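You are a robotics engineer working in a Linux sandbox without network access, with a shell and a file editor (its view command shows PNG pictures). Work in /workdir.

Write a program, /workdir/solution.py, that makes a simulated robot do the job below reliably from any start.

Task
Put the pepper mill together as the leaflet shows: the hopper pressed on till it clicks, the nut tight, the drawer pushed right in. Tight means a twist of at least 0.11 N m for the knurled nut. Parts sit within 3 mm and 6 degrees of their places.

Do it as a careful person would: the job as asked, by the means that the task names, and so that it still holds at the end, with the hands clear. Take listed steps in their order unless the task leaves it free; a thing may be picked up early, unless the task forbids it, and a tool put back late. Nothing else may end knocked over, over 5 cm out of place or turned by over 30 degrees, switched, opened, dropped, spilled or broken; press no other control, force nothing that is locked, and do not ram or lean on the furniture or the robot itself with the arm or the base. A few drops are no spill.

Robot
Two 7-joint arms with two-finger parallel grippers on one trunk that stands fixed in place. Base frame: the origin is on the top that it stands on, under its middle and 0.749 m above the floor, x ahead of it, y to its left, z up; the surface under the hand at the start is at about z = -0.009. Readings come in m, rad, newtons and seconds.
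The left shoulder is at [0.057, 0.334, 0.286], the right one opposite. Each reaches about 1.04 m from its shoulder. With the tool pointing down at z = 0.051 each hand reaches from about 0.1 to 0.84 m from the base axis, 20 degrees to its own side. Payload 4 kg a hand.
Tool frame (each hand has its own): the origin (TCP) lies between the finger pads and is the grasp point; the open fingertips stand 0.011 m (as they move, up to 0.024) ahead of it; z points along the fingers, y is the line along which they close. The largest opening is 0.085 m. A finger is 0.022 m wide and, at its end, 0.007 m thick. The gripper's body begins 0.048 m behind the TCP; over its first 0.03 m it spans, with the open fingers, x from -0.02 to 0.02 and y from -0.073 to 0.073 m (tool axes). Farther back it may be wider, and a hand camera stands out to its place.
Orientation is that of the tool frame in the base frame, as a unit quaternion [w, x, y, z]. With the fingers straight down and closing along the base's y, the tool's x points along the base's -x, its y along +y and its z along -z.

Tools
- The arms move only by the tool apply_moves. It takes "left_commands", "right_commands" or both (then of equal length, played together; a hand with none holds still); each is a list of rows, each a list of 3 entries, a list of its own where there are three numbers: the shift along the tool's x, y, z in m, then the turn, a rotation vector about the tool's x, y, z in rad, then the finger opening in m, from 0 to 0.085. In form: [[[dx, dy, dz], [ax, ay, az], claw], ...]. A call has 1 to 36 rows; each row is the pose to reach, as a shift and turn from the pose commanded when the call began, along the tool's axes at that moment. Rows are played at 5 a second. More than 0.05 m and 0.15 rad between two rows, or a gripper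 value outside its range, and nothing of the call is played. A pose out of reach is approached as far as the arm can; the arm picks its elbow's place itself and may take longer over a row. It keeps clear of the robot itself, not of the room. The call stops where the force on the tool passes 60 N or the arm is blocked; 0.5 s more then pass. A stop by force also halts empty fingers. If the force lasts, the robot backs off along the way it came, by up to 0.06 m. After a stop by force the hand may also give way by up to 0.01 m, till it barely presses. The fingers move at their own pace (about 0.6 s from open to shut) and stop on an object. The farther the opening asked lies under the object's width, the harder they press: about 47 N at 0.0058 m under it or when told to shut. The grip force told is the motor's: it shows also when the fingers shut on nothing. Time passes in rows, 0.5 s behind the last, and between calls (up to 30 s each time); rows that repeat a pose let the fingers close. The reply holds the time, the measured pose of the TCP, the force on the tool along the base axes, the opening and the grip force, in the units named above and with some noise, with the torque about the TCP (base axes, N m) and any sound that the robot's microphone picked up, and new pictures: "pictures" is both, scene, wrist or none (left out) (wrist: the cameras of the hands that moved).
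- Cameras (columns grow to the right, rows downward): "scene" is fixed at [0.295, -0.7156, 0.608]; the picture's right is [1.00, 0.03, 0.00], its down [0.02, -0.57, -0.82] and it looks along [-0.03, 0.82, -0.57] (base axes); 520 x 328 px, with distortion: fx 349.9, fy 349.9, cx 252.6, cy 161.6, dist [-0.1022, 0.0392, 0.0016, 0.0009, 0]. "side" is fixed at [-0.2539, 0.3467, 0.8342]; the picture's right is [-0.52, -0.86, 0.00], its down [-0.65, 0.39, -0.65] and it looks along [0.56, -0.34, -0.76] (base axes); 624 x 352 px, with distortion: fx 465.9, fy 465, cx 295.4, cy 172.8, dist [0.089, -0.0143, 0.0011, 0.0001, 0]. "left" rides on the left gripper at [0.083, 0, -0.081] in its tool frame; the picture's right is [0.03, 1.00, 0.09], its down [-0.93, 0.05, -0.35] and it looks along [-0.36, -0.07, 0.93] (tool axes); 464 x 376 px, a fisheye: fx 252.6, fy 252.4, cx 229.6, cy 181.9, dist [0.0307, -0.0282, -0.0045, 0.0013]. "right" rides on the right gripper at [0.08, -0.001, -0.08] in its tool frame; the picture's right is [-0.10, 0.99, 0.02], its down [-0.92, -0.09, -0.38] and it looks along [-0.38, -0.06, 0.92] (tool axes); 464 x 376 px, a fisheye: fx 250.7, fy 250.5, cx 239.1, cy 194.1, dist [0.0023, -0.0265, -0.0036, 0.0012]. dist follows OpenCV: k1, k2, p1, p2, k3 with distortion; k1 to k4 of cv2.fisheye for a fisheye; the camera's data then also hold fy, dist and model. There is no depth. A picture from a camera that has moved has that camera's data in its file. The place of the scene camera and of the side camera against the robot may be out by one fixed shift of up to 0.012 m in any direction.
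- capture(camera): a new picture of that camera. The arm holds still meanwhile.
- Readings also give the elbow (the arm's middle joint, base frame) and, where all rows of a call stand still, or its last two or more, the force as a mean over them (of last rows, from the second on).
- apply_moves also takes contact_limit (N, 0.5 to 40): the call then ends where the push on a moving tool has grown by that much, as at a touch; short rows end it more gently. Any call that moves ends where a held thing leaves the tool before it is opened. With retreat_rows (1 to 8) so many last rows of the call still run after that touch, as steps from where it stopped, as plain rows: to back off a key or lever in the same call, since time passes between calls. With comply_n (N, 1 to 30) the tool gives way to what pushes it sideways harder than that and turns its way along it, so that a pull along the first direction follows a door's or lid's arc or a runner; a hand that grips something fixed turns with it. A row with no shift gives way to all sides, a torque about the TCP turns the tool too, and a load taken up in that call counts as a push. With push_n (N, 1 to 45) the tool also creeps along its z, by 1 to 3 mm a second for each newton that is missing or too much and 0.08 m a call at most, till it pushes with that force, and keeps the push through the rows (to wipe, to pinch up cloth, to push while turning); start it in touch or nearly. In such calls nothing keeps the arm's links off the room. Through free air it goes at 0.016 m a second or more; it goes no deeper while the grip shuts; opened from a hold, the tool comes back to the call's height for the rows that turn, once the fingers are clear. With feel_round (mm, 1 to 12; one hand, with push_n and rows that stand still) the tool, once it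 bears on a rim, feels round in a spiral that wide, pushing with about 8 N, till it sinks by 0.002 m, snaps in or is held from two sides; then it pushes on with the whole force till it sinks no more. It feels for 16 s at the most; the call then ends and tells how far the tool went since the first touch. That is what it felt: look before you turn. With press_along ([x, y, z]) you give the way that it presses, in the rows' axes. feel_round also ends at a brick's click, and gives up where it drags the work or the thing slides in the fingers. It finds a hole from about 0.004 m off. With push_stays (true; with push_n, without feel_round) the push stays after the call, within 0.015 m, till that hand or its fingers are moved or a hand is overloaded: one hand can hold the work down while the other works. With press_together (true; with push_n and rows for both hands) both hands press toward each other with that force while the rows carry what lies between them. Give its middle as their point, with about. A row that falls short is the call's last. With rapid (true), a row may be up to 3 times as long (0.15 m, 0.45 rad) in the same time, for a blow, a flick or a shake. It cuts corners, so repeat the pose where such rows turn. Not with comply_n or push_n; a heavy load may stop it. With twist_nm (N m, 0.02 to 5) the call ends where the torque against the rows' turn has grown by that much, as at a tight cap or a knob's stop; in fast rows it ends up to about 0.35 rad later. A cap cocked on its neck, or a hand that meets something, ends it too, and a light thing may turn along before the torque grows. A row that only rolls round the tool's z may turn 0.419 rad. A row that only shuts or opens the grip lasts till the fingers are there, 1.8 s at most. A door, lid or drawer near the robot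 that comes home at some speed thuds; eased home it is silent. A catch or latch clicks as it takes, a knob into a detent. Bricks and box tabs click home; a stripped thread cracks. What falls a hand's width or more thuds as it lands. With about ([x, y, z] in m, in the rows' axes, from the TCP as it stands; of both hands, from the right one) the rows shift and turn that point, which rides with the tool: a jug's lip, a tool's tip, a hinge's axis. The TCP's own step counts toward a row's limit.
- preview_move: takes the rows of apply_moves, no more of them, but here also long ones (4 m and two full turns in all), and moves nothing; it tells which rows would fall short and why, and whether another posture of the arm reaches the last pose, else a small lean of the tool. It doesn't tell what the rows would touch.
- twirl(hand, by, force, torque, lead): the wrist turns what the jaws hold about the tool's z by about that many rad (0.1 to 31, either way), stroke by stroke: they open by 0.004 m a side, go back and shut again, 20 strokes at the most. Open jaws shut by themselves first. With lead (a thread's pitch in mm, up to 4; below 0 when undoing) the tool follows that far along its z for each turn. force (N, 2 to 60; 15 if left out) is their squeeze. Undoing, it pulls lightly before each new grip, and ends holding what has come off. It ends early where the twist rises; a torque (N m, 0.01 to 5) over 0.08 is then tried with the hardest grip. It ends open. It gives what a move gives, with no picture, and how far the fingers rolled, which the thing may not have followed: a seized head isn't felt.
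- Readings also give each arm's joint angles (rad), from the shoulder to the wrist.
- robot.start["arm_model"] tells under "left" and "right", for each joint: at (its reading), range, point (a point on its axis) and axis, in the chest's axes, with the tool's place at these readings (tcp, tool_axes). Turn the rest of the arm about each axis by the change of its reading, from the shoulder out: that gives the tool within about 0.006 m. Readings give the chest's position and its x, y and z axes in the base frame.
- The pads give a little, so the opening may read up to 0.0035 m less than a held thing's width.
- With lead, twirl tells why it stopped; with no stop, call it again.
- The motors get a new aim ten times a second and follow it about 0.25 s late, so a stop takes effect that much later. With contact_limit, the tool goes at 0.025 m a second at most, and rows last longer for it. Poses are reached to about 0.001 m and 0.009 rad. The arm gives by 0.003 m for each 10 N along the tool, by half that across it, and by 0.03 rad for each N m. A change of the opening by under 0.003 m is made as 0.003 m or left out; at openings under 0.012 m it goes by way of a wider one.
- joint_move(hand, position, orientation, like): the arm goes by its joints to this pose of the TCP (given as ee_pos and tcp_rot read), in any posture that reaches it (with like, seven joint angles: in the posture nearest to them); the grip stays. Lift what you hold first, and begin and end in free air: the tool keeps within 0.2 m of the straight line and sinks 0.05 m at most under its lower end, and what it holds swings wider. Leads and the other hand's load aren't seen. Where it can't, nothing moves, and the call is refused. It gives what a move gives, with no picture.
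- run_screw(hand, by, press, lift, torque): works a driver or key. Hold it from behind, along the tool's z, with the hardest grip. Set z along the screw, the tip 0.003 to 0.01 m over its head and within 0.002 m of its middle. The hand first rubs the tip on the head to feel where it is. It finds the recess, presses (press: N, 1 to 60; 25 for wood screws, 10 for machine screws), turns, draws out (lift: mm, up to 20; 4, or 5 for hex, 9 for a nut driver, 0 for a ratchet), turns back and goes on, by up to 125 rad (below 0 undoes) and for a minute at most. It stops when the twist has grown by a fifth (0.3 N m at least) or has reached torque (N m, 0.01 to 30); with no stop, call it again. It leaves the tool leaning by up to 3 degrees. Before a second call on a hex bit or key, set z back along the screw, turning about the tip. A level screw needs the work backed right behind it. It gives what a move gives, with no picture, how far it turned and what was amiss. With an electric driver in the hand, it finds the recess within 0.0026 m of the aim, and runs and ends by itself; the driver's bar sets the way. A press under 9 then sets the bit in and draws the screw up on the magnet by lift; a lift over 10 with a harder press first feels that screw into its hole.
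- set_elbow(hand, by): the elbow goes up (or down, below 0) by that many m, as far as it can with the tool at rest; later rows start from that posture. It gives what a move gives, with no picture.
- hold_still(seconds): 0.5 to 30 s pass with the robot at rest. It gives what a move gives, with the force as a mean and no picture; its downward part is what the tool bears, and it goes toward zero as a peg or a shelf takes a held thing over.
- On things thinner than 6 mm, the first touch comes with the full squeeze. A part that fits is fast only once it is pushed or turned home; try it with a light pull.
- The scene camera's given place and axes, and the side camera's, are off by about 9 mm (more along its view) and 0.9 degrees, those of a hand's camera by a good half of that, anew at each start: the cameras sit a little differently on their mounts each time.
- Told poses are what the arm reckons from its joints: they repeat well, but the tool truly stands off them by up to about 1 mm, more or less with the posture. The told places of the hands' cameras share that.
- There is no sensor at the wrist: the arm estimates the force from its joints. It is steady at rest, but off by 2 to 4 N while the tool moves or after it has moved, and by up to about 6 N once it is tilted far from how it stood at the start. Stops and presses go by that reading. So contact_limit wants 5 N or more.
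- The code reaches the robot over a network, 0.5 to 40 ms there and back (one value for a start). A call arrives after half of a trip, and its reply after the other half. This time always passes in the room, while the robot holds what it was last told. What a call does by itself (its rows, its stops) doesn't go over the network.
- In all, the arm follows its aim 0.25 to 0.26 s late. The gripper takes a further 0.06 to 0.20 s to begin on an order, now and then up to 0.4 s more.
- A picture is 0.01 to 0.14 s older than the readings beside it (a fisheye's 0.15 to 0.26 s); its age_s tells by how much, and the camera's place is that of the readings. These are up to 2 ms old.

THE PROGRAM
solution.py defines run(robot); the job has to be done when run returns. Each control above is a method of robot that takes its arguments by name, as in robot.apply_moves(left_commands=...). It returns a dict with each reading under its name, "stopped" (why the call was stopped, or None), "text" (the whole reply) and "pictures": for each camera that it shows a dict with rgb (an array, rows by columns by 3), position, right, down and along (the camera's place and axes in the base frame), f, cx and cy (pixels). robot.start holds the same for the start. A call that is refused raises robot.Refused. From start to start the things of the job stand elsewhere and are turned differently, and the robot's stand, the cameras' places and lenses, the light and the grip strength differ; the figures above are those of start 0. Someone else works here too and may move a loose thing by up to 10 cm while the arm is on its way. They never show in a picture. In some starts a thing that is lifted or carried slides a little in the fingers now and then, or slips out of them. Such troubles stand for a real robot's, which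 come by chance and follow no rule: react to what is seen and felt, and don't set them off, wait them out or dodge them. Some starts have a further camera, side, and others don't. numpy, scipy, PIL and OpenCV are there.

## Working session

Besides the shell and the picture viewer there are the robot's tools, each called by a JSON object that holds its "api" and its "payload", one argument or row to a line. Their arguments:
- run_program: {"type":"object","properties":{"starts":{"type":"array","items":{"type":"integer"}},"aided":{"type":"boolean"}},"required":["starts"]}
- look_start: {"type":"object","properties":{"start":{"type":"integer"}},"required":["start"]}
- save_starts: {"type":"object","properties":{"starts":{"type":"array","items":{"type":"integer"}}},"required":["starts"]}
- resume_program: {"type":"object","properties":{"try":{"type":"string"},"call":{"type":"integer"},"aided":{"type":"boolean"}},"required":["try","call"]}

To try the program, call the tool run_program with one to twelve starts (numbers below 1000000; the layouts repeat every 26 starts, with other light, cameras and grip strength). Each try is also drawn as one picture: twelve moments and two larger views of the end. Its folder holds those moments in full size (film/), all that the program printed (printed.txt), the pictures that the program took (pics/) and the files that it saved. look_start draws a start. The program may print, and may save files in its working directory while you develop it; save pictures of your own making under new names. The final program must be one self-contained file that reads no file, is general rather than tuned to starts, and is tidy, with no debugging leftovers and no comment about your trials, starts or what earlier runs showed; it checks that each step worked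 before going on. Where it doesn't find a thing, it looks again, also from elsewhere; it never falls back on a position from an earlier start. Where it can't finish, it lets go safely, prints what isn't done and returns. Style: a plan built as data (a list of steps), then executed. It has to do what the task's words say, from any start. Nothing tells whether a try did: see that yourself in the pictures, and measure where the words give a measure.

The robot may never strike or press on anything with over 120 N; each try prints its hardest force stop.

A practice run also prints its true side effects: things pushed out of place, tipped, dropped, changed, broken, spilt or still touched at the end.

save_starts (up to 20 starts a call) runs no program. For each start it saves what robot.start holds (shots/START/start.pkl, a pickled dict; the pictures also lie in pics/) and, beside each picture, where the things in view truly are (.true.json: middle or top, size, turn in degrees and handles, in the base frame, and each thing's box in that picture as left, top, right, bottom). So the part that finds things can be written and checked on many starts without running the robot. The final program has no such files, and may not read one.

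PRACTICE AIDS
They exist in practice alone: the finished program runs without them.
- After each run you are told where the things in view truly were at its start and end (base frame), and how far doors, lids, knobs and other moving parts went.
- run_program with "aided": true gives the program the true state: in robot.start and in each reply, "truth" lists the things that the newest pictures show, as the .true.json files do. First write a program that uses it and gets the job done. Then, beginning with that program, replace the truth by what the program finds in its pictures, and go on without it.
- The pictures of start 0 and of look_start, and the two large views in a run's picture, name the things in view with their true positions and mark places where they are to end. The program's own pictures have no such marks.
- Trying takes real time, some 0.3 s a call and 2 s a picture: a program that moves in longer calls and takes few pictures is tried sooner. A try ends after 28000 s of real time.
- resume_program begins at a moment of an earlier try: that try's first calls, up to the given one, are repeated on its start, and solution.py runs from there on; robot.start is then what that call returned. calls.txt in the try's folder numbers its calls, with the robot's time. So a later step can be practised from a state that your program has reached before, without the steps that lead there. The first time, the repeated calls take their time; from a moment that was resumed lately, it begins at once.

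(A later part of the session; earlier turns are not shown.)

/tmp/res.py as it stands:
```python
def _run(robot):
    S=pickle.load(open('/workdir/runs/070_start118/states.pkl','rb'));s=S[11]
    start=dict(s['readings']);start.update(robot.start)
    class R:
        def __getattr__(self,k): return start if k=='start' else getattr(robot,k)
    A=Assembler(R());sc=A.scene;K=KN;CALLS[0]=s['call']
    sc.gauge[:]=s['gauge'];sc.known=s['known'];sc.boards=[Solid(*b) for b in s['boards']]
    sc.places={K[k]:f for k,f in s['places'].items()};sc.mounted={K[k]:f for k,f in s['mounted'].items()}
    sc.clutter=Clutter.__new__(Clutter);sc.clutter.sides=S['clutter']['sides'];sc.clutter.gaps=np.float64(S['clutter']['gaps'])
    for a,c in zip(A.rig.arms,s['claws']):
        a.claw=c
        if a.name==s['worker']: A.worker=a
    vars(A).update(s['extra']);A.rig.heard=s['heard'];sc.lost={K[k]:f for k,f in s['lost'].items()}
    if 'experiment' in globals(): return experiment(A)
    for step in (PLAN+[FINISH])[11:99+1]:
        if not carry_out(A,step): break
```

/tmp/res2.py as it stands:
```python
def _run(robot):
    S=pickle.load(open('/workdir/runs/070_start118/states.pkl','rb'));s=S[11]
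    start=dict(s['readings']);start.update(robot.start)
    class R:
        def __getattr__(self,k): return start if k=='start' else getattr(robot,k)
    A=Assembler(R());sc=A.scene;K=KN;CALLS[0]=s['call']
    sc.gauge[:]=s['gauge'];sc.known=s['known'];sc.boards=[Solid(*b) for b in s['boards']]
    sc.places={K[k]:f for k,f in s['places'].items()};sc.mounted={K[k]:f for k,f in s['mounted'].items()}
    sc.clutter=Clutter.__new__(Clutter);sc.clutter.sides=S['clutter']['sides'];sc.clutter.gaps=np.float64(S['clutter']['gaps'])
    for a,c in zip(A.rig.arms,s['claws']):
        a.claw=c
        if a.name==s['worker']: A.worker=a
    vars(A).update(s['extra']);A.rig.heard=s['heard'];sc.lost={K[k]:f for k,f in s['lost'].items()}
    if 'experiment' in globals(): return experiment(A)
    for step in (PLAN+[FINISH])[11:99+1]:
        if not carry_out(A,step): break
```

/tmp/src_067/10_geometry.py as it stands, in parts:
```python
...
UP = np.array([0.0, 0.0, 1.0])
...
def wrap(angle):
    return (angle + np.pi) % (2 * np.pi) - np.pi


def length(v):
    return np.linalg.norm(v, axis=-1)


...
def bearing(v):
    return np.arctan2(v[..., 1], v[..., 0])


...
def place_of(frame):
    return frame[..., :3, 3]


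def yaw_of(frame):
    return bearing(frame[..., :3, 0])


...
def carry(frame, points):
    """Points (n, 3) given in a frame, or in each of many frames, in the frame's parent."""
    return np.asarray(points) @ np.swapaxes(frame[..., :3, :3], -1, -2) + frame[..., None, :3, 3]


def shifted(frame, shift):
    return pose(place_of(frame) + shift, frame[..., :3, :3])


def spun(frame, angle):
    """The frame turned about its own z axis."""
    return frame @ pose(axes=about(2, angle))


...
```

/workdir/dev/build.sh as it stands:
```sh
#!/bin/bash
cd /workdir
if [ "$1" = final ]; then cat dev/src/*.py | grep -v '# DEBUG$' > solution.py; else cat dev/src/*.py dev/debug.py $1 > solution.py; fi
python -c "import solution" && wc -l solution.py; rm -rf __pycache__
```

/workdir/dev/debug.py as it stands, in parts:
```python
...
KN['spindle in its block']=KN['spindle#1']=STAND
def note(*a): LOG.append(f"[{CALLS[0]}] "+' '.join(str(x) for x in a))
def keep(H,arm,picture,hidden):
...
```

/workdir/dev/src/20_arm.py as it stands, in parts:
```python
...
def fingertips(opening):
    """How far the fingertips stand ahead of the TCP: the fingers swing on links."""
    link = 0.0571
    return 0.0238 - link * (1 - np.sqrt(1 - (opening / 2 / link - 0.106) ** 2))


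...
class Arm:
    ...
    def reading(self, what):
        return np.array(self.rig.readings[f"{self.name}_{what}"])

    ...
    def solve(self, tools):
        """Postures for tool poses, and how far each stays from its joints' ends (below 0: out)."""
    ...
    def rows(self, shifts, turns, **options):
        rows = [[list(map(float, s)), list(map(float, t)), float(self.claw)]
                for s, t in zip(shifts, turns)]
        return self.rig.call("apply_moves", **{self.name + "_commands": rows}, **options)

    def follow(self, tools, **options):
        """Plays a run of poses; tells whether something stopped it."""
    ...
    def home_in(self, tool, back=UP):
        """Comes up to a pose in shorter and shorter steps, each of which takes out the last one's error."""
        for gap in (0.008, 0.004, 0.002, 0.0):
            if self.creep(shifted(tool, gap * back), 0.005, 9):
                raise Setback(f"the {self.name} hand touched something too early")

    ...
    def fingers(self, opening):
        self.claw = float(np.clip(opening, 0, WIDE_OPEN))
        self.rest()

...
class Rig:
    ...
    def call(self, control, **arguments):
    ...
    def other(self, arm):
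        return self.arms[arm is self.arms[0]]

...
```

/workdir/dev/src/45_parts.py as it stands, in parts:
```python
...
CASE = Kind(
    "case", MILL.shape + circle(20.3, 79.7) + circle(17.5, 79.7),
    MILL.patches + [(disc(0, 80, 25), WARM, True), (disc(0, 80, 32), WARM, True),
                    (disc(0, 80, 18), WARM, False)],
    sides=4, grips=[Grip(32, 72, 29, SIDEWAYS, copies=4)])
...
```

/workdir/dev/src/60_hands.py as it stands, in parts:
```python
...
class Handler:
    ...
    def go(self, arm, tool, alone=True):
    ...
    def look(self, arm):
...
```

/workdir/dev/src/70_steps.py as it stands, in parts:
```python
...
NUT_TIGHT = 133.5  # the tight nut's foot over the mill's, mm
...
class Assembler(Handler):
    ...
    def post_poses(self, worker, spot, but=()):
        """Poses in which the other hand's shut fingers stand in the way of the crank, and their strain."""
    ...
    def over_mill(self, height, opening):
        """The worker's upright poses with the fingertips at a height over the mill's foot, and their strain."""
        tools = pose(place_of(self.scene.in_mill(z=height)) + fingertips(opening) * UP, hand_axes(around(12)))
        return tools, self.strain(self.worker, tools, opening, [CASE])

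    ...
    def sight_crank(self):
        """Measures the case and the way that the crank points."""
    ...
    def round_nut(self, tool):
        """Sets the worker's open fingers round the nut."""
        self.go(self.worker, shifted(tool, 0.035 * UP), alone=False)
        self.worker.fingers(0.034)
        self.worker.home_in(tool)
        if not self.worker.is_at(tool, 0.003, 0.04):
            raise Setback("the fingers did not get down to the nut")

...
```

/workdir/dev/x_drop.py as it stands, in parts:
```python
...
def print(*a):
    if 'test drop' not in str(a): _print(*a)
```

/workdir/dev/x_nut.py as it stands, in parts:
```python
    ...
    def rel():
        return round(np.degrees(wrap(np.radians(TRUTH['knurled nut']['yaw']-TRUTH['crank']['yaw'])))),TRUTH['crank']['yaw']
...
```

{"api": "run_program", "payload": {
  "starts": [130,131,132,133,134,135,136,137,138,139]
}}

```text
start 130: the program ran to its end; ended at 1889 s after 1094 calls; force stops 0; side effects: none; picture: runs/073_start130/film.png
truly, at the start (base frame, m): pepper mill case middle [0.308, 0.109, 0.03], turned -173.0 degrees; grinder spindle middle [0.193, -0.143, 0.042], turned -69.0 degrees; burr ring middle [0.154, 0.083, 0.0], turned -99.0 degrees; hopper lid middle [0.349, -0.106, -0.004], turned -152.0 degrees; crank middle [0.346, -0.27, 0.007], turned 17.0 degrees; pepper drawer middle [0.212, -0.025, 0.008], turned -124.0 degrees; brass hopper middle [0.241, 0.293, 0.007], turned -116.0 degrees; knurled nut middle [0.065, 0.088, -0.001], turned 94.0 degrees; pepper mill leaflet middle [0.549, -0.056, 0.119], turned -82.0 degrees; spindle block middle [0.193, -0.143, 0.0], turned -84.0 degrees; pillar candle middle [0.329, -0.4, 0.023], turned -47.0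 degrees
truly, at the end (base frame, m): pepper mill case middle [0.369, 0.017, 0.03], turned -178.0 degrees; grinder spindle middle [0.368, 0.017, 0.085], turned 3.0 degrees; burr ring middle [0.369, 0.018, 0.069], turned 1.0 degrees; hopper lid middle [0.369, 0.017, 0.107], turned -32.0 degrees; crank middle [0.339, 0.015, 0.127], turned -177.0 degrees; pepper drawer middle [0.369, 0.033, 0.018], turned -178.0 degrees; brass hopper middle [0.369, 0.017, 0.085], turned 168.0 degrees; knurled nut middle [0.368, 0.017, 0.13], turned -125.0 degrees
the case in reach of both hands: the case was not where it had been seen
the hopper on the case: the part slipped out of the right hand
The pepper mill is put together.

start 131: the program ran to its end; ended at 2078 s after 1267 calls; force stops 0; side effects: none; picture: runs/073_start131/film.png
truly, at the start (base frame, m): pepper mill case middle [0.128, 0.125, 0.035], turned -134.0 degrees; grinder spindle middle [0.148, -0.064, 0.047], turned -67.0 degrees; burr ring middle [0.24, 0.499, 0.005], turned -100.0 degrees; hopper lid middle [0.315, 0.02, 0.001], turned 100.0 degrees; crank middle [0.221, -0.196, 0.012], turned 151.0 degrees; pepper drawer middle [0.326, 0.149, 0.013], turned 84.0 degrees; brass hopper middle [0.292, 0.292, 0.012], turned -1.0 degrees; knurled nut middle [0.159, 0.209, 0.004], turned 117.0 degrees; pepper mill leaflet middle [0.525, -0.001, 0.139], turned -98.0 degrees; spindle block middle [0.148, -0.064, 0.005], turned -120.0 degrees
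truly, at the end (base frame, m): pepper mill case middle [0.144, 0.146, 0.035], turned 26.0 degrees; grinder spindle middle [0.145, 0.147, 0.092], turned -154.0 degrees; hopper lid middle [0.144, 0.147, 0.114], turned 31.0 degrees; crank middle [0.172, 0.159, 0.135], turned 25.0 degrees; pepper drawer middle [0.15, 0.132, 0.023], turned 26.0 degrees; brass hopper middle [0.144, 0.146, 0.092], turned -42.0 degrees; knurled nut middle [0.145, 0.147, 0.138], turned -68.0 degrees
the spindle in the case: the case was not where it had been seen
the crank on the spindle's square: the part slipped out of the left hand
the crank on the spindle's square: the part slipped out of the right hand
the crank on the spindle's square: the part slipped out of the right hand
the crank on the spindle's square: the part slipped out of the right hand
The pepper mill is put together.

start 132: the program ran to its end; ended at 1637 s after 999 calls; force stops 0; side effects: none; picture: runs/073_start132/film.png
truly, at the start (base frame, m): pepper mill case middle [0.283, -0.009, 0.033], turned -105.0 degrees; grinder spindle middle [0.076, -0.109, 0.046], turned 142.0 degrees; burr ring middle [0.254, 0.22, 0.002], turned 100.0 degrees; hopper lid middle [0.111, 0.092, -0.002], turned -9.0 degrees; crank middle [0.369, -0.259, 0.009], turned 161.0 degrees; pepper drawer middle [0.284, 0.112, 0.011], turned -143.0 degrees; brass hopper middle [0.034, 0.173, 0.009], turned -130.0 degrees; knurled nut middle [0.23, 0.306, 0.001], turned 20.0 degrees; pepper mill leaflet middle [0.521, 0.129, 0.122], turned -70.0 degrees; pillar candle middle [0.366, -0.328, 0.027], turned -31.0 degrees; brass finial middle [0.279, -0.275, 0.002], turned -38.0 degrees; brass finial middle [0.179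, -0.244, 0.002], turned -64.0 degrees; wide pane middle [0.241, -0.411, 0.058], turned 4.0 degrees
truly, at the end (base frame, m): pepper mill case middle [0.255, -0.039, 0.033], turned 3.0 degrees; grinder spindle middle [0.255, -0.039, 0.091], turned 93.0 degrees; burr ring middle [0.255, -0.039, 0.074], turned 27.0 degrees; hopper lid middle [0.255, -0.039, 0.114], turned -103.0 degrees; crank middle [0.286, -0.037, 0.135], turned 4.0 degrees; pepper drawer middle [0.255, -0.055, 0.021], turned 3.0 degrees; brass hopper middle [0.255, -0.039, 0.091], turned -178.0 degrees; knurled nut middle [0.256, -0.039, 0.138], turned 3.0 degrees
the hopper clicked home: the hopper did not click
the drawer in its opening: the part slipped out of the right hand
The pepper mill is put together.

start 133: the program ran to its end; ended at 2908 s after 1812 calls; force stops 0; side effects: none; picture: runs/073_start133/film.png
truly, at the start (base frame, m): pepper mill case middle [0.246, -0.098, 0.035], turned 106.0 degrees; grinder spindle middle [0.185, -0.241, 0.048], turned -74.0 degrees; burr ring middle [0.36, 0.119, 0.003], turned -75.0 degrees; hopper lid middle [0.378, -0.102, -0.001], turned -26.0 degrees; crank middle [0.288, -0.316, 0.01], turned -179.0 degrees; pepper drawer middle [0.187, 0.015, 0.012], turned -5.0 degrees; brass hopper middle [0.059, 0.149, 0.01], turned -94.0 degrees; knurled nut middle [0.078, -0.06, 0.002], turned 107.0 degrees; pepper mill leaflet middle [0.548, -0.072, 0.132], turned -86.0 degrees; pillar candle middle [0.349, -0.391, 0.028], turned -44.0 degrees; brass finial middle [0.272, -0.387, 0.003], turned -82.0 degrees; spindle block middle [0.185, -0.241, 0.003], turned -80.0 degrees; brass finial middle [0.218, -0.398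, 0.003], turned -74.0 degrees; brass finial middle [0.277, -0.461, 0.003], turned -85.0 degrees; wide pane middle [0.243, -0.525, 0.051], turned 3.0 degrees; brass finial middle [0.227, -0.466, 0.003], turned -85.0 degrees
truly, at the end (base frame, m): pepper mill case middle [0.249, -0.098, 0.035], turned 35.0 degrees; grinder spindle middle [0.249, -0.098, 0.094], turned -55.0 degrees; burr ring middle [0.249, -0.098, 0.077], turned -116.0 degrees; hopper lid middle [0.249, -0.098, 0.117], turned -60.0 degrees; crank middle [0.275, -0.079, 0.139], turned 35.0 degrees; pepper drawer middle [0.257, -0.112, 0.022], turned 35.0 degrees; brass hopper middle [0.249, -0.098, 0.094], turned -140.0 degrees; knurled nut middle [0.25, -0.097, 0.142], turned -8.0 degrees
the crank on the spindle's square: the part slipped out of the left hand
the crank on the spindle's square: the part slipped out of the left hand
the crank on the spindle's square: the part slipped out of the left hand
the crank on the spindle's square: the part slipped out of the left hand
the crank on the spindle's square: the part slipped out of the left hand
the crank on the spindle's square: the part slipped out of the left hand
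the drawer in its opening: the case has moved
the drawer in its opening: the part slipped out of the left hand
The pepper mill is put together.

start 134: the program ran to its end; ended at 1378 s after 770 calls; force stops 0; side effects: none; picture: runs/073_start134/film.png
truly, at the start (base frame, m): pepper mill case middle [0.381, 0.068, 0.032], turned -160.0 degrees; grinder spindle middle [0.27, -0.152, 0.044], turned 49.0 degrees; burr ring middle [0.38, -0.065, 0.003], turned 122.0 degrees; hopper lid middle [0.134, -0.004, -0.001], turned -107.0 degrees; crank middle [0.231, -0.266, 0.01], turned -63.0 degrees; pepper drawer middle [0.108, 0.115, 0.011], turned -23.0 degrees; brass hopper middle [0.229, 0.368, 0.01], turned 86.0 degrees; knurled nut middle [0.229, 0.085, 0.002], turned 0.0 degrees; pepper mill leaflet middle [0.565, -0.084, 0.136], turned -94.0 degrees; spindle block middle [0.27, -0.152, 0.004], turned -101.0 degrees; brass finial middle [0.305, -0.322, 0.005], turned -77.0 degrees; pillar candle middle [0.354, -0.407, 0.028], turned -81.0 degrees; brass finial middle [0.279, -0.392, 0.005], turned -81.0 degrees; brass finial middle [0.234, -0.38, 0.005], turned -106.0 degrees; brass finial middle [0.18, -0.334, 0.005], turned -35.0 degrees; wide pane middle [0.259, -0.47, 0.055], turned 43.0 degrees
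truly, at the end (base frame, m): pepper mill case middle [0.384, 0.06, 0.032], turned -161.0 degrees; grinder spindle middle [0.384, 0.06, 0.086], turned 109.0 degrees; burr ring middle [0.384, 0.061, 0.07], turned -117.0 degrees; hopper lid middle [0.384, 0.06, 0.107], turned 8.0 degrees; crank middle [0.357, 0.051, 0.127], turned -161.0 degrees; pepper drawer middle [0.38, 0.075, 0.021], turned -161.0 degrees; brass hopper middle [0.384, 0.06, 0.086], turned -163.0 degrees; knurled nut middle [0.383, 0.06, 0.13], turned -19.0 degrees
The pepper mill is put together.

start 135: the program ran to its end; ended at 1469 s after 872 calls; force stops 0; side effects: none; picture: runs/073_start135/film.png
truly, at the start (base frame, m): pepper mill case middle [0.353, -0.203, 0.037], turned 124.0 degrees; grinder spindle middle [0.182, -0.293, 0.049], turned 104.0 degrees; burr ring middle [0.205, -0.093, 0.007], turned 170.0 degrees; hopper lid middle [0.368, -0.321, 0.003], turned -7.0 degrees; crank middle [0.246, -0.189, 0.014], turned -130.0 degrees; pepper drawer middle [0.215, 0.004, 0.015], turned 51.0 degrees; brass hopper middle [0.284, 0.199, 0.014], turned -30.0 degrees; knurled nut middle [0.227, 0.115, 0.006], turned 163.0 degrees; pillar candle middle [0.297, -0.456, 0.028], turned -73.0 degrees; pepper mill leaflet middle [0.543, -0.15, 0.134], turned -92.0 degrees; lantern leaflet middle [0.499, -0.842, 0.134], turned -88.0 degrees; wide pane middle [0.193, -0.565, 0.059], turned 0.0 degrees; wide pane middle [0.193, -0.607, 0.059], turned 0.0 degrees; brass finial middle [0.236, -0.5, 0.007], turned -110.0 degrees; narrow pane middle [0.193, -0.649, 0.059], turned 0.0 degrees; brass finial middle [0.243, -0.418, 0.007], turned -62.0 degrees
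truly, at the end (base frame, m): pepper mill case middle [0.354, -0.028, 0.037], turned 166.0 degrees; grinder spindle middle [0.354, -0.027, 0.093], turned 167.0 degrees; burr ring middle [0.353, -0.028, 0.077], turned -99.0 degrees; hopper lid middle [0.354, -0.027, 0.116], turned 58.0 degrees; crank middle [0.325, -0.02, 0.137], turned 168.0 degrees; pepper drawer middle [0.359, -0.013, 0.025], turned 166.0 degrees; brass hopper middle [0.354, -0.028, 0.094], turned 105.0 degrees; knurled nut middle [0.354, -0.027, 0.14], turned -115.0 degrees
The pepper mill is put together.

start 136: the program ran to its end; ended at 1427 s after 864 calls; force stops 0; side effects: none; picture: runs/073_start136/film.png
truly, at the start (base frame, m): pepper mill case middle [0.305, -0.131, 0.04], turned -174.0 degrees; grinder spindle middle [0.334, -0.264, 0.053], turned 30.0 degrees; burr ring middle [0.258, 0.165, 0.009], turned 62.0 degrees; hopper lid middle [0.146, -0.255, 0.004], turned 168.0 degrees; crank middle [0.214, -0.352, 0.016], turned -179.0 degrees; pepper drawer middle [0.105, -0.094, 0.017], turned 127.0 degrees; brass hopper middle [0.049, 0.132, 0.016], turned -154.0 degrees; knurled nut middle [0.271, -0.006, 0.008], turned 15.0 degrees; pillar candle middle [0.377, -0.472, 0.031], turned -47.0 degrees; pepper mill leaflet middle [0.545, -0.203, 0.126], turned -83.0 degrees; spindle block middle [0.334, -0.264, 0.009], turned -75.0 degrees; wide pane middle [0.276, -0.567, 0.065], turned 2.0 degrees; brass finial middle [0.293, -0.504, 0.009], turned -88.0 degrees; brass finial middle [0.253, -0.417, 0.009], turned -94.0 degrees; wide pane middle [0.277, -0.612, 0.065], turned 2.0 degrees; brass finial middle [0.225, -0.516, 0.009], turned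 -88.0 degrees
truly, at the end (base frame, m): pepper mill case middle [0.294, -0.147, 0.04], turned -179.0 degrees; grinder spindle middle [0.294, -0.146, 0.098], turned -177.0 degrees; burr ring middle [0.295, -0.147, 0.081], turned 160.0 degrees; hopper lid middle [0.294, -0.147, 0.121], turned -45.0 degrees; crank middle [0.263, -0.148, 0.143], turned -178.0 degrees; pepper drawer middle [0.295, -0.131, 0.028], turned -179.0 degrees; brass hopper middle [0.294, -0.147, 0.099], turned -115.0 degrees; knurled nut middle [0.293, -0.147, 0.146], turned -119.0 degrees
The pepper mill is put together.

start 137: the program ran to its end; ended at 1613 s after 958 calls; force stops 0; side effects: none; picture: runs/073_start137/film.png
truly, at the start (base frame, m): pepper mill case middle [0.303, -0.189, 0.03], turned 21.0 degrees; grinder spindle middle [0.16, -0.107, 0.042], turned -9.0 degrees; burr ring middle [0.091, 0.035, 0.0], turned -88.0 degrees; hopper lid middle [0.3, -0.048, -0.005], turned 126.0 degrees; crank middle [0.086, -0.215, 0.007], turned 22.0 degrees; pepper drawer middle [0.176, -0.002, 0.008], turned 47.0 degrees; brass hopper middle [0.233, 0.214, 0.007], turned 142.0 degrees; knurled nut middle [0.107, 0.183, -0.001], turned 128.0 degrees; pepper mill leaflet middle [0.505, -0.114, 0.116], turned -81.0 degrees; pillar candle middle [0.337, -0.393, 0.023], turned -53.0 degrees; wide pane middle [0.221, -0.468, 0.055], turned 3.0 degrees; wide pane middle [0.223, -0.512, 0.055], turned 3.0 degrees; narrow pane middle [0.226, -0.556, 0.055], turned 3.0 degrees; narrow pane middle [0.228, -0.6, 0.055], turned 3.0 degrees; brass finial middle [0.219, -0.414, 0.0], turned -87.0 degrees; brass finial middle [0.247, -0.327, 0.0], turned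 -64.0 degrees
truly, at the end (base frame, m): pepper mill case middle [0.305, -0.175, 0.03], turned 174.0 degrees; grinder spindle middle [0.305, -0.175, 0.086], turned 80.0 degrees; burr ring middle [0.305, -0.176, 0.07], turned 69.0 degrees; hopper lid middle [0.305, -0.175, 0.109], turned -131.0 degrees; crank middle [0.275, -0.172, 0.129], turned 173.0 degrees; pepper drawer middle [0.307, -0.16, 0.018], turned 174.0 degrees; brass hopper middle [0.305, -0.175, 0.087], turned -78.0 degrees; knurled nut middle [0.304, -0.175, 0.132], turned 7.0 degrees
the case in reach of both hands: the case was not where it had been seen
The pepper mill is put together.

start 138: the program ran to its end; ended at 1413 s after 814 calls; force stops 0; side effects: none; picture: runs/073_start138/film.png
truly, at the start (base frame, m): pepper mill case middle [0.138, 0.205, 0.036], turned -150.0 degrees; grinder spindle middle [0.154, 0.034, 0.048], turned -30.0 degrees; burr ring middle [0.24, 0.28, 0.007], turned -4.0 degrees; hopper lid middle [0.252, -0.078, 0.003], turned -114.0 degrees; crank middle [0.367, -0.004, 0.014], turned -82.0 degrees; pepper drawer middle [0.328, 0.132, 0.015], turned -162.0 degrees; brass hopper middle [0.237, 0.443, 0.014], turned -161.0 degrees; knurled nut middle [0.289, 0.37, 0.006], turned 53.0 degrees; pepper mill leaflet middle [0.557, 0.108, 0.124], turned -97.0 degrees; spindle block middle [0.154, 0.034, 0.007], turned -103.0 degrees; brass finial middle [0.235, -0.211, 0.008], turned -87.0 degrees; brass finial middle [0.262, -0.273, 0.008], turned -46.0 degrees; pillar candle middle [0.314, -0.309, 0.028], turned -63.0 degrees; brass finial middle [0.155, -0.228, 0.008], turned -88.0 degrees
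truly, at the end (base frame, m): pepper mill case middle [0.165, 0.185, 0.036], turned 48.0 degrees; grinder spindle middle [0.165, 0.186, 0.091], turned 139.0 degrees; burr ring middle [0.165, 0.184, 0.075], turned -17.0 degrees; hopper lid middle [0.165, 0.185, 0.113], turned -135.0 degrees; crank middle [0.184, 0.208, 0.134], turned 48.0 degrees; pepper drawer middle [0.176, 0.175, 0.025], turned 48.0 degrees; brass hopper middle [0.165, 0.185, 0.092], turned 163.0 degrees; knurled nut middle [0.165, 0.186, 0.136], turned -162.0 degrees
The pepper mill is put together.

start 139: the program ran to its end; ended at 1400 s after 846 calls; force stops 0; side effects: none; picture: runs/073_start139/film.png
truly, at the start (base frame, m): pepper mill case middle [0.347, -0.052, 0.034], turned 20.0 degrees; grinder spindle middle [0.524, -0.046, 0.046], turned -134.0 degrees; burr ring middle [0.216, -0.021, 0.004], turned 103.0 degrees; hopper lid middle [0.465, -0.232, -0.001], turned -54.0 degrees; crank middle [0.362, -0.203, 0.01], turned 66.0 degrees; pepper drawer middle [0.241, -0.109, 0.012], turned 117.0 degrees; brass hopper middle [0.117, -0.15, 0.01], turned -109.0 degrees; knurled nut middle [0.248, 0.028, 0.003], turned -104.0 degrees; pepper mill leaflet middle [0.431, 0.21, 0.135], turned -6.0 degrees; spindle block middle [0.524, -0.046, 0.004], turned -11.0 degrees; brass finial middle [0.612, -0.048, 0.004], turned 52.0 degrees; pillar candle middle [0.723, 0.038, 0.024], turned 23.0 degrees; brass finial middle [0.646, -0.081, 0.004], turned 17.0 degrees; wide pane middle [0.77, -0.049, 0.056], turned 92.0 degrees; brass finial middle [0.698, -0.054, 0.004], turned -1.0 degrees; brass finial middle [0.715, -0.1, 0.004], turned 2.0 degrees
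truly, at the end (base frame, m): pepper mill case middle [0.347, -0.051, 0.034], turned 17.0 degrees; grinder spindle middle [0.347, -0.052, 0.09], turned 19.0 degrees; burr ring middle [0.346, -0.051, 0.074], turned 39.0 degrees; hopper lid middle [0.347, -0.051, 0.113], turned -140.0 degrees; crank middle [0.375, -0.042, 0.134], turned 18.0 degrees; pepper drawer middle [0.351, -0.066, 0.022], turned 17.0 degrees; brass hopper middle [0.347, -0.051, 0.091], turned -159.0 degrees; knurled nut middle [0.348, -0.051, 0.137], turned -15.0 degrees
The pepper mill is put together.
```

```bash
cd /workdir && cp solution.py dev/final_073.py && ls runs/073_start132 dev; sed -n '/def touch_from_above/,/def sight_crank/p' dev/src/70_steps.py; grep -h "\] press " runs/0[67]*/log.txt | grep -i click | awk '{print $3}' | sort | uniq -c; grep -l "did not click" runs/0[5-7]*/printed.txt
```

```text
dev:
base0.py
base1.py
build.sh
camu.py
clut.py
collect.py
dat.py
debug.py
e1.py
e10.py
e11.py
e12.py
e13.py
e14.py
e2.py
e3.py
e4.py
e5.py
e6.py
e7.py
e8.py
e9.py
ed.py
ev.sh
final_073.py
handfit.py
judge.py
kp.py
lay.py
lg.sh
lint.py
mont.py
nuts.py
off.py
par.sh
resume.sh
showdata.py
src
t1.py
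t10.py
t11.py
t2.py
t3.py
t4.py
t5.py
t6.py
t7.py
t8.py
t9.py
tab.py
x_drawer.py
x_drop.py
x_lay.py
x_lying.py
x_nut.py
x_prev.py
x_thread.py

runs/073_start132:
calls.txt
film
film.png
pics
printed.txt
solution.py
    def touch_from_above(self, height, opening):
        """Sets the worker's fingertips on the mill; returns how far above this height they touch, in mm."""
        arm = self.worker
        tools, strain = self.over_mill(height, opening)
        tool = tools[(strain + 0.1 * np.abs(arm.solve(tools)[0][:, 6] - arm.posture[6])).argmin()]
        self.go(arm, shifted(tool, 0.045 * UP))
        arm.fingers(opening)
        arm.home_in(shifted(tool, 0.01 * UP))
        arm.creep(shifted(tool, -0.008 * UP), 0.001, 6)
        note("touch", height, (arm.tool - tool)[2, 3] / MM, self.rig.reply["stopped"], arm.reading("contact_force"))  # DEBUG
        return (arm.tool - tool)[2, 3] / MM

    def press_hopper(self):
        """Presses on the hopper's rim with both fingertips, ever harder, till it clicks."""
        def clicked():
            return "snap" in self.rig.heard or "click" in self.rig.heard

        if clicked():
            return
        self.sight_from_above()
        self.touch_from_above(LID.seat, 0.0538 * self.scene.size - 0.007)
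        for force in (15, 25, 35, 45):
            if not clicked():
                self.worker.rest(12, push_n=force)
                note("press", force, self.rig.heard, self.worker.tool[2, 3] * 1000, self.worker.width * 1000)  # DEBUG
        self.worker.nudge(0.07 * UP, 0.015)
        if not clicked():
            raise Setback("the hopper did not click")

    def sight_crank(self):
runs/050_start54/printed.txt
runs/073_start132/printed.txt
```

View /workdir/runs/073_start132/film.png

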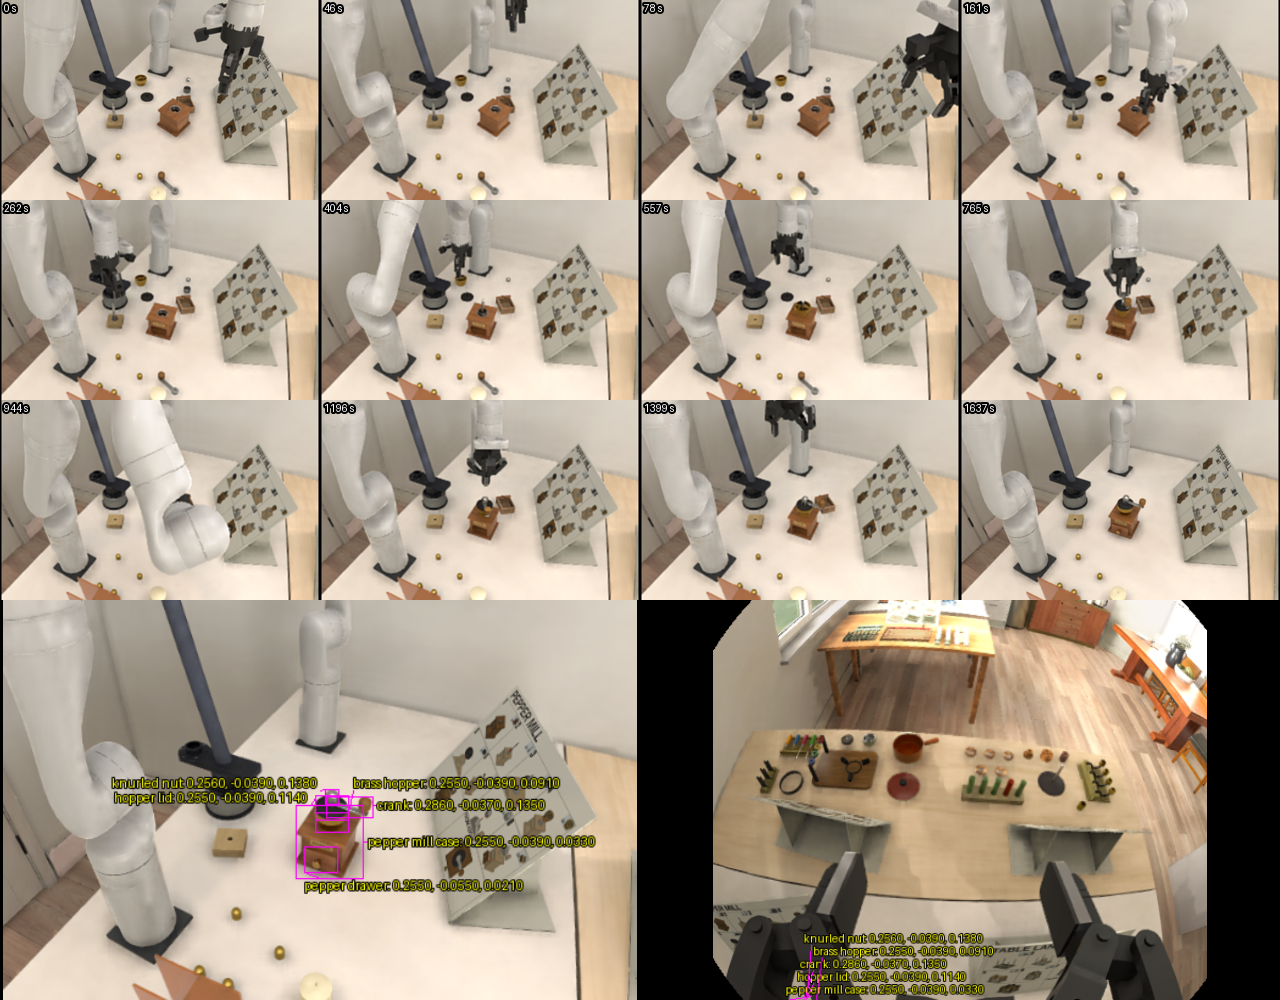

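```bash
cd /workdir && grep -h "\] press " runs/0[67]*/log.txt | grep -i "snap\|click" | awk '{print $3}' | sort | uniq -c; grep -l "undo\|by=-" dev/*.py; cat dev/x_nut.py | head -40; grep -l "by=-" runs/*/solution.py
```

```text
      4 15
     13 25
     18 35
dev/final_073.py
def experiment(A):
    sc=A.scene;arm=A.worker;helper=A.rig.other(arm)
    crank=A.sight_crank()
    def rel():
        return round(np.degrees(wrap(np.radians(TRUTH['knurled nut']['yaw']-TRUTH['crank']['yaw'])))),TRUTH['crank']['yaw']
    print(rel())
    posts, strain = A.post_poses(arm, place_of(sc.places[CASE]))
    ahead = (yaw_of(crank) - bearing(-posts[:, :3, 2])) % (2 * np.pi)
    strain += -0.2*ahead+ 8 * (np.abs(wrap(ahead)) < 0.6)
    post = posts[strain.argmin()];helper.fingers(0);A.go(helper, shifted(post, 0.05 * UP));helper.home_in(post)
    gap=(2*np.pi-ahead[strain.argmin()])-0.6
    runs = spun(A.over_mill(NUT_TIGHT + 3, 0.0215)[0][:, None], -np.linspace(0,gap+1,20))
    run=runs[(A.strain(arm, runs, 0.034, [CASE]).max(1)+100*(np.ptp(arm.solve(runs)[0][..., 6], axis=1) > 4)).argmin()]
    A.round_nut(run[0]);arm.fingers(0.012)
    arm.follow(spun(run[0],-np.linspace(0,gap,20)));A.look(arm);print(rel());out=[]
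    for i in range(44):
        arm.follow(spun(run[0],-gap-np.array([0.02*i+0.01,0.02*i+0.02,0.02*i+0.02,0.02*i+0.02])))
        t=arm.reading('wrist_torque')[2];A.look(arm);out.append(f"{t:.2f} {rel()}")
    print('; '.join(out))
runs/051_start63/solution.py
```

```bash
cd /workdir && python3 - <<'E'
s=open('dev/x_nut.py').read()
s=s.replace("for i in range(44):","for i in range(0,44,2):").replace('''out.append(f"{t:.2f} {rel()}")''','''out.append(f"{t:.2f}/{rel()[0]}")''').replace("'; '.join","' '.join")
open('dev/x_nut.py','w').write(s)
E
dev/resume.sh runs/072_start121 17 17 dev/x_nut.py
```

```text
2537 solution.py
call 891
```

{"api": "resume_program", "payload": {
  "try": "072_start121",
  "call": 891,
  "aided": true
}}

```text
start 121: the program ran to its end; ended at 1589 s after 78 calls; force stops 0; side effects: mill nut is still touched; mill crank is still touched; mill nut was turned back after it was tightened; picture: runs/074_start121/film.png
truly, at the start (base frame, m): pepper mill case middle [0.286, 0.112, 0.04], turned -19.0 degrees; grinder spindle middle [0.197, 0.012, 0.052], turned -83.0 degrees; burr ring middle [0.162, 0.448, 0.008], turned -46.0 degrees; hopper lid middle [0.064, 0.163, 0.003], turned 83.0 degrees; crank middle [0.133, 0.106, 0.015], turned -162.0 degrees; pepper drawer middle [0.288, 0.334, 0.017], turned -136.0 degrees; brass hopper middle [0.322, 0.492, 0.015], turned -86.0 degrees; knurled nut middle [0.137, 0.333, 0.007], turned 63.0 degrees; pepper mill leaflet middle [0.552, 0.103, 0.128], turned -77.0 degrees; spindle block middle [0.197, 0.012, 0.008], turned -87.0 degrees; brass finial middle [0.275, -0.115, 0.008], turned -92.0 degrees; pillar candle middle [0.339, -0.168, 0.03], turned -47.0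 degrees; brass finial middle [0.225, -0.143, 0.008], turned -63.0 degrees; brass finial middle [0.24, -0.186, 0.008], turned -48.0 degrees; wide pane middle [0.256, -0.279, 0.056], turned -3.0 degrees
truly, at the end (base frame, m): pepper mill case middle [0.325, 0.129, 0.04], turned 26.0 degrees; grinder spindle middle [0.325, 0.129, 0.098], turned -31.0 degrees; burr ring middle [0.326, 0.129, 0.082], turned -90.0 degrees; hopper lid middle [0.325, 0.129, 0.122], turned 17.0 degrees; crank middle [0.344, 0.154, 0.145], turned 53.0 degrees; pepper drawer middle [0.332, 0.114, 0.027], turned 26.0 degrees; brass hopper middle [0.325, 0.129, 0.099], turned -154.0 degrees; knurled nut middle [0.325, 0.13, 0.147], turned 69.0 degrees; spindle block middle [0.197, 0.012, 0.008], turned -87.0 degrees; pepper mill leaflet middle [0.552, 0.103, 0.128], turned -77.0 degrees; brass finial middle [0.275, -0.115, 0.008], turned -92.0 degrees; pillar candle middle [0.339, -0.168, 0.03], turned -47.0 degrees; brass finial middle [0.225, -0.143, 0.008], turned -63.0 degrees; brass finial middle [0.24, -0.186, 0.008], turned -48.0 degrees; brass finial middle [0.196, -0.215, 0.008], turned -103.0 degrees; wide pane middle [0.256, -0.279, 0.056], turned -3.0 degrees
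(-22, 26.0)
(-17, 37.0)
-0.05/-18 0.00/-18 -0.03/-18 0.04/-18 -0.06/-18 -0.07/-18 -0.07/-18 -0.04/-18 -0.07/-15 -0.22/-13 -0.06/-11 -0.20/-8 -0.05/-6 -0.19/-4 -0.17/0 -0.25/2 -0.01/4 -0.05/6 -0.11/9 -0.09/11 -0.04/12 -0.08/16
```

```bash
cd /workdir && cat > dev/x_nut2.py <<'E'
def experiment(A):
    sc=A.scene;arm=A.worker;helper=A.rig.other(arm)
    crank=A.sight_crank()
    def rel():
        A.look(arm)
        return round(np.degrees(wrap(np.radians(TRUTH['knurled nut']['yaw']-TRUTH['crank']['yaw'])))),TRUTH['crank']['yaw']
    def torque():
        t=[]
        for _ in range(12):
            A.rig.call('hold_still',seconds=0.5);t.append(arm.reading('wrist_torque')[2])
        return np.mean(t),np.std(t)
    posts, strain = A.post_poses(arm, place_of(sc.places[CASE]))
    ahead = (yaw_of(crank) - bearing(-posts[:, :3, 2])) % (2 * np.pi)
    strain += -0.2*ahead+ 8 * (np.abs(wrap(ahead)) < 0.6)
    post = posts[strain.argmin()];helper.fingers(0);A.go(helper, shifted(post, 0.05 * UP));helper.home_in(post)
    gap=(2*np.pi-ahead[strain.argmin()])-0.6
    runs = spun(A.over_mill(NUT_TIGHT + 3, 0.0215)[0][:, None], -np.linspace(0,gap+1,20))
    run=runs[(A.strain(arm, runs, 0.034, [CASE]).max(1)+100*(np.ptp(arm.solve(runs)[0][..., 6], axis=1) > 4)).argmin()]
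    A.round_nut(run[0]);arm.fingers(0.012)
    arm.follow(spun(run[0],-np.linspace(0,gap+0.1,20)))
    base,sd=torque();print('free: nut-crank, crank',rel(),f'torque {base:.3f} sd {sd:.3f}')
    out=[]
    for i in range(26):
        arm.rows(np.zeros((6,3)),np.outer(-np.linspace(0.003,0.015,6),UP))
        t,sd=torque();out.append(f"{base-t:.3f}{rel()}")
    print(' '.join(out))
E
dev/resume.sh runs/072_start121 17 17 dev/x_nut2.py
```

```text
2544 solution.py
call 891
```

{"api": "resume_program", "payload": {
  "try": "072_start121",
  "call": 891,
  "aided": true
}}

```text
start 121: the program ran to its end; ended at 1931 s after 410 calls; force stops 0; side effects: mill nut is still touched; mill crank is still touched; picture: runs/075_start121/film.png
truly, at the start (base frame, m): pepper mill case middle [0.286, 0.112, 0.04], turned -19.0 degrees; grinder spindle middle [0.197, 0.012, 0.052], turned -83.0 degrees; burr ring middle [0.162, 0.448, 0.008], turned -46.0 degrees; hopper lid middle [0.064, 0.163, 0.003], turned 83.0 degrees; crank middle [0.133, 0.106, 0.015], turned -162.0 degrees; pepper drawer middle [0.288, 0.334, 0.017], turned -136.0 degrees; brass hopper middle [0.322, 0.492, 0.015], turned -86.0 degrees; knurled nut middle [0.137, 0.333, 0.007], turned 63.0 degrees; pepper mill leaflet middle [0.552, 0.103, 0.128], turned -77.0 degrees; spindle block middle [0.197, 0.012, 0.008], turned -87.0 degrees; brass finial middle [0.275, -0.115, 0.008], turned -92.0 degrees; pillar candle middle [0.339, -0.168, 0.03], turned -47.0 degrees; brass finial middle [0.225, -0.143, 0.008], turned -63.0 degrees; brass finial middle [0.24, -0.186, 0.008], turned -48.0 degrees; wide pane middle [0.256, -0.279, 0.056], turned -3.0 degrees
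truly, at the end (base frame, m): pepper mill case middle [0.325, 0.129, 0.04], turned 26.0 degrees; grinder spindle middle [0.326, 0.129, 0.099], turned -30.0 degrees; burr ring middle [0.326, 0.128, 0.082], turned -90.0 degrees; hopper lid middle [0.325, 0.129, 0.122], turned 17.0 degrees; crank middle [0.344, 0.154, 0.145], turned 54.0 degrees; pepper drawer middle [0.332, 0.114, 0.027], turned 26.0 degrees; brass hopper middle [0.325, 0.129, 0.099], turned -154.0 degrees; knurled nut middle [0.326, 0.13, 0.147], turned 47.0 degrees; spindle block middle [0.197, 0.012, 0.008], turned -87.0 degrees; pepper mill leaflet middle [0.552, 0.103, 0.128], turned -77.0 degrees; brass finial middle [0.275, -0.115, 0.008], turned -92.0 degrees; pillar candle middle [0.339, -0.168, 0.03], turned -47.0 degrees; brass finial middle [0.225, -0.143, 0.008], turned -63.0 degrees; brass finial middle [0.24, -0.186, 0.008], turned -48.0 degrees; brass finial middle [0.196, -0.215, 0.008], turned -103.0 degrees; wide pane middle [0.256, -0.279, 0.056], turned -3.0 degrees
free: nut-crank, crank (-18, 42.0) torque -0.118 sd 0.006
-0.020(-18, 43.0) 0.017(-18, 44.0) -0.008(-18, 45.0) 0.023(-18, 46.0) -0.034(-18, 47.0) -0.065(-19, 48.0) -0.109(-19, 49.0) -0.225(-19, 50.0) -0.240(-19, 51.0) -0.292(-18, 51.0) -0.237(-18, 52.0) -0.266(-18, 53.0) -0.178(-17, 53.0) -0.049(-17, 54.0) -0.081(-16, 54.0) -0.018(-16, 54.0) -0.049(-15, 54.0) -0.076(-14, 54.0) -0.099(-13, 54.0) -0.065(-12, 54.0) -0.128(-11, 54.0) 0.067(-10, 54.0) 0.121(-9, 54.0) 0.154(-9, 54.0) 0.099(-8, 54.0) 0.108(-7, 54.0)
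```

```bash
cd /workdir && python3 - <<'E'
s=open('dev/x_nut2.py').read()
a=s.index("    def torque():");b=s.index("    posts, strain")
s=s[:a]+'''    def torque():
        A.rig.call('hold_still',seconds=2.0)
        tip=carry(helper.tool,[fingertips(0)*UP])[0]-place_of(sc.places[CASE])
        return np.cross(tip,helper.reading('contact_force'))[2],length(tip[:2])
'''+s[b:]
s=s.replace("sd {sd:.3f}","lever {sd:.3f}").replace("{base-t:.3f}","{t-base:.3f}").replace("range(26)","range(30)").replace("np.linspace(0.003,0.015,6)","np.linspace(0.004,0.024,6)")
open('dev/x_nut2.py','w').write(s)
E
dev/resume.sh runs/072_start121 17 17 dev/x_nut2.py
```

```text
2543 solution.py
call 891
```

{"api": "resume_program", "payload": {
  "try": "072_start121",
  "call": 891,
  "aided": true
}}

```text
start 121: the program ran to its end; ended at 1695 s after 126 calls; force stops 0; side effects: mill nut is still touched; mill crank is still touched; mill nut was turned back after it was tightened; picture: runs/076_start121/film.png
truly, at the start (base frame, m): pepper mill case middle [0.286, 0.112, 0.04], turned -19.0 degrees; grinder spindle middle [0.197, 0.012, 0.052], turned -83.0 degrees; burr ring middle [0.162, 0.448, 0.008], turned -46.0 degrees; hopper lid middle [0.064, 0.163, 0.003], turned 83.0 degrees; crank middle [0.133, 0.106, 0.015], turned -162.0 degrees; pepper drawer middle [0.288, 0.334, 0.017], turned -136.0 degrees; brass hopper middle [0.322, 0.492, 0.015], turned -86.0 degrees; knurled nut middle [0.137, 0.333, 0.007], turned 63.0 degrees; pepper mill leaflet middle [0.552, 0.103, 0.128], turned -77.0 degrees; spindle block middle [0.197, 0.012, 0.008], turned -87.0 degrees; brass finial middle [0.275, -0.115, 0.008], turned -92.0 degrees; pillar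 candle middle [0.339, -0.168, 0.03], turned -47.0 degrees; brass finial middle [0.225, -0.143, 0.008], turned -63.0 degrees; brass finial middle [0.24, -0.186, 0.008], turned -48.0 degrees; wide pane middle [0.256, -0.279, 0.056], turned -3.0 degrees
truly, at the end (base frame, m): pepper mill case middle [0.325, 0.128, 0.04], turned 26.0 degrees; hopper lid middle [0.325, 0.128, 0.122], turned 17.0 degrees; crank middle [0.344, 0.153, 0.145], turned 54.0 degrees; pepper drawer middle [0.332, 0.113, 0.027], turned 26.0 degrees; brass hopper middle [0.325, 0.128, 0.099], turned -154.0 degrees; knurled nut middle [0.326, 0.128, 0.148], turned 66.0 degrees; spindle block middle [0.197, 0.012, 0.008], turned -87.0 degrees; pepper mill leaflet middle [0.552, 0.103, 0.128], turned -77.0 degrees; brass finial middle [0.275, -0.115, 0.008], turned -92.0 degrees; pillar candle middle [0.339, -0.168, 0.03], turned -47.0 degrees; brass finial middle [0.225, -0.143, 0.008], turned -63.0 degrees; brass finial middle [0.24, -0.186, 0.008], turned -48.0 degrees; brass finial middle [0.196, -0.215, 0.008], turned -103.0 degrees; wide pane middle [0.256, -0.279, 0.056], turned -3.0 degrees
free: nut-crank, crank (-21, 45.0) torque -0.042 lever 0.049
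0.005(-23, 49.0) 0.001(-23, 51.0) 0.006(-23, 52.0) 0.006(-23, 53.0) 0.012(-22, 54.0) 0.006(-21, 54.0) 0.006(-20, 54.0) 0.010(-18, 54.0) 0.016(-17, 54.0) 0.045(-16, 54.0) 0.057(-14, 54.0) 0.084(-14, 55.0) 0.070(-12, 54.0) 0.075(-11, 55.0) 0.081(-9, 54.0) 0.070(-8, 54.0) 0.063(-7, 55.0) 0.066(-5, 54.0) 0.065(-3, 54.0) 0.038(-2, 54.0) 0.034(-1, 54.0) 0.034(1, 54.0) 0.026(2, 54.0) 0.026(4, 54.0) 0.026(5, 54.0) 0.020(7, 54.0) 0.010(8, 54.0) 0.002(9, 54.0) -0.006(11, 54.0) 0.000(12, 54.0)
```

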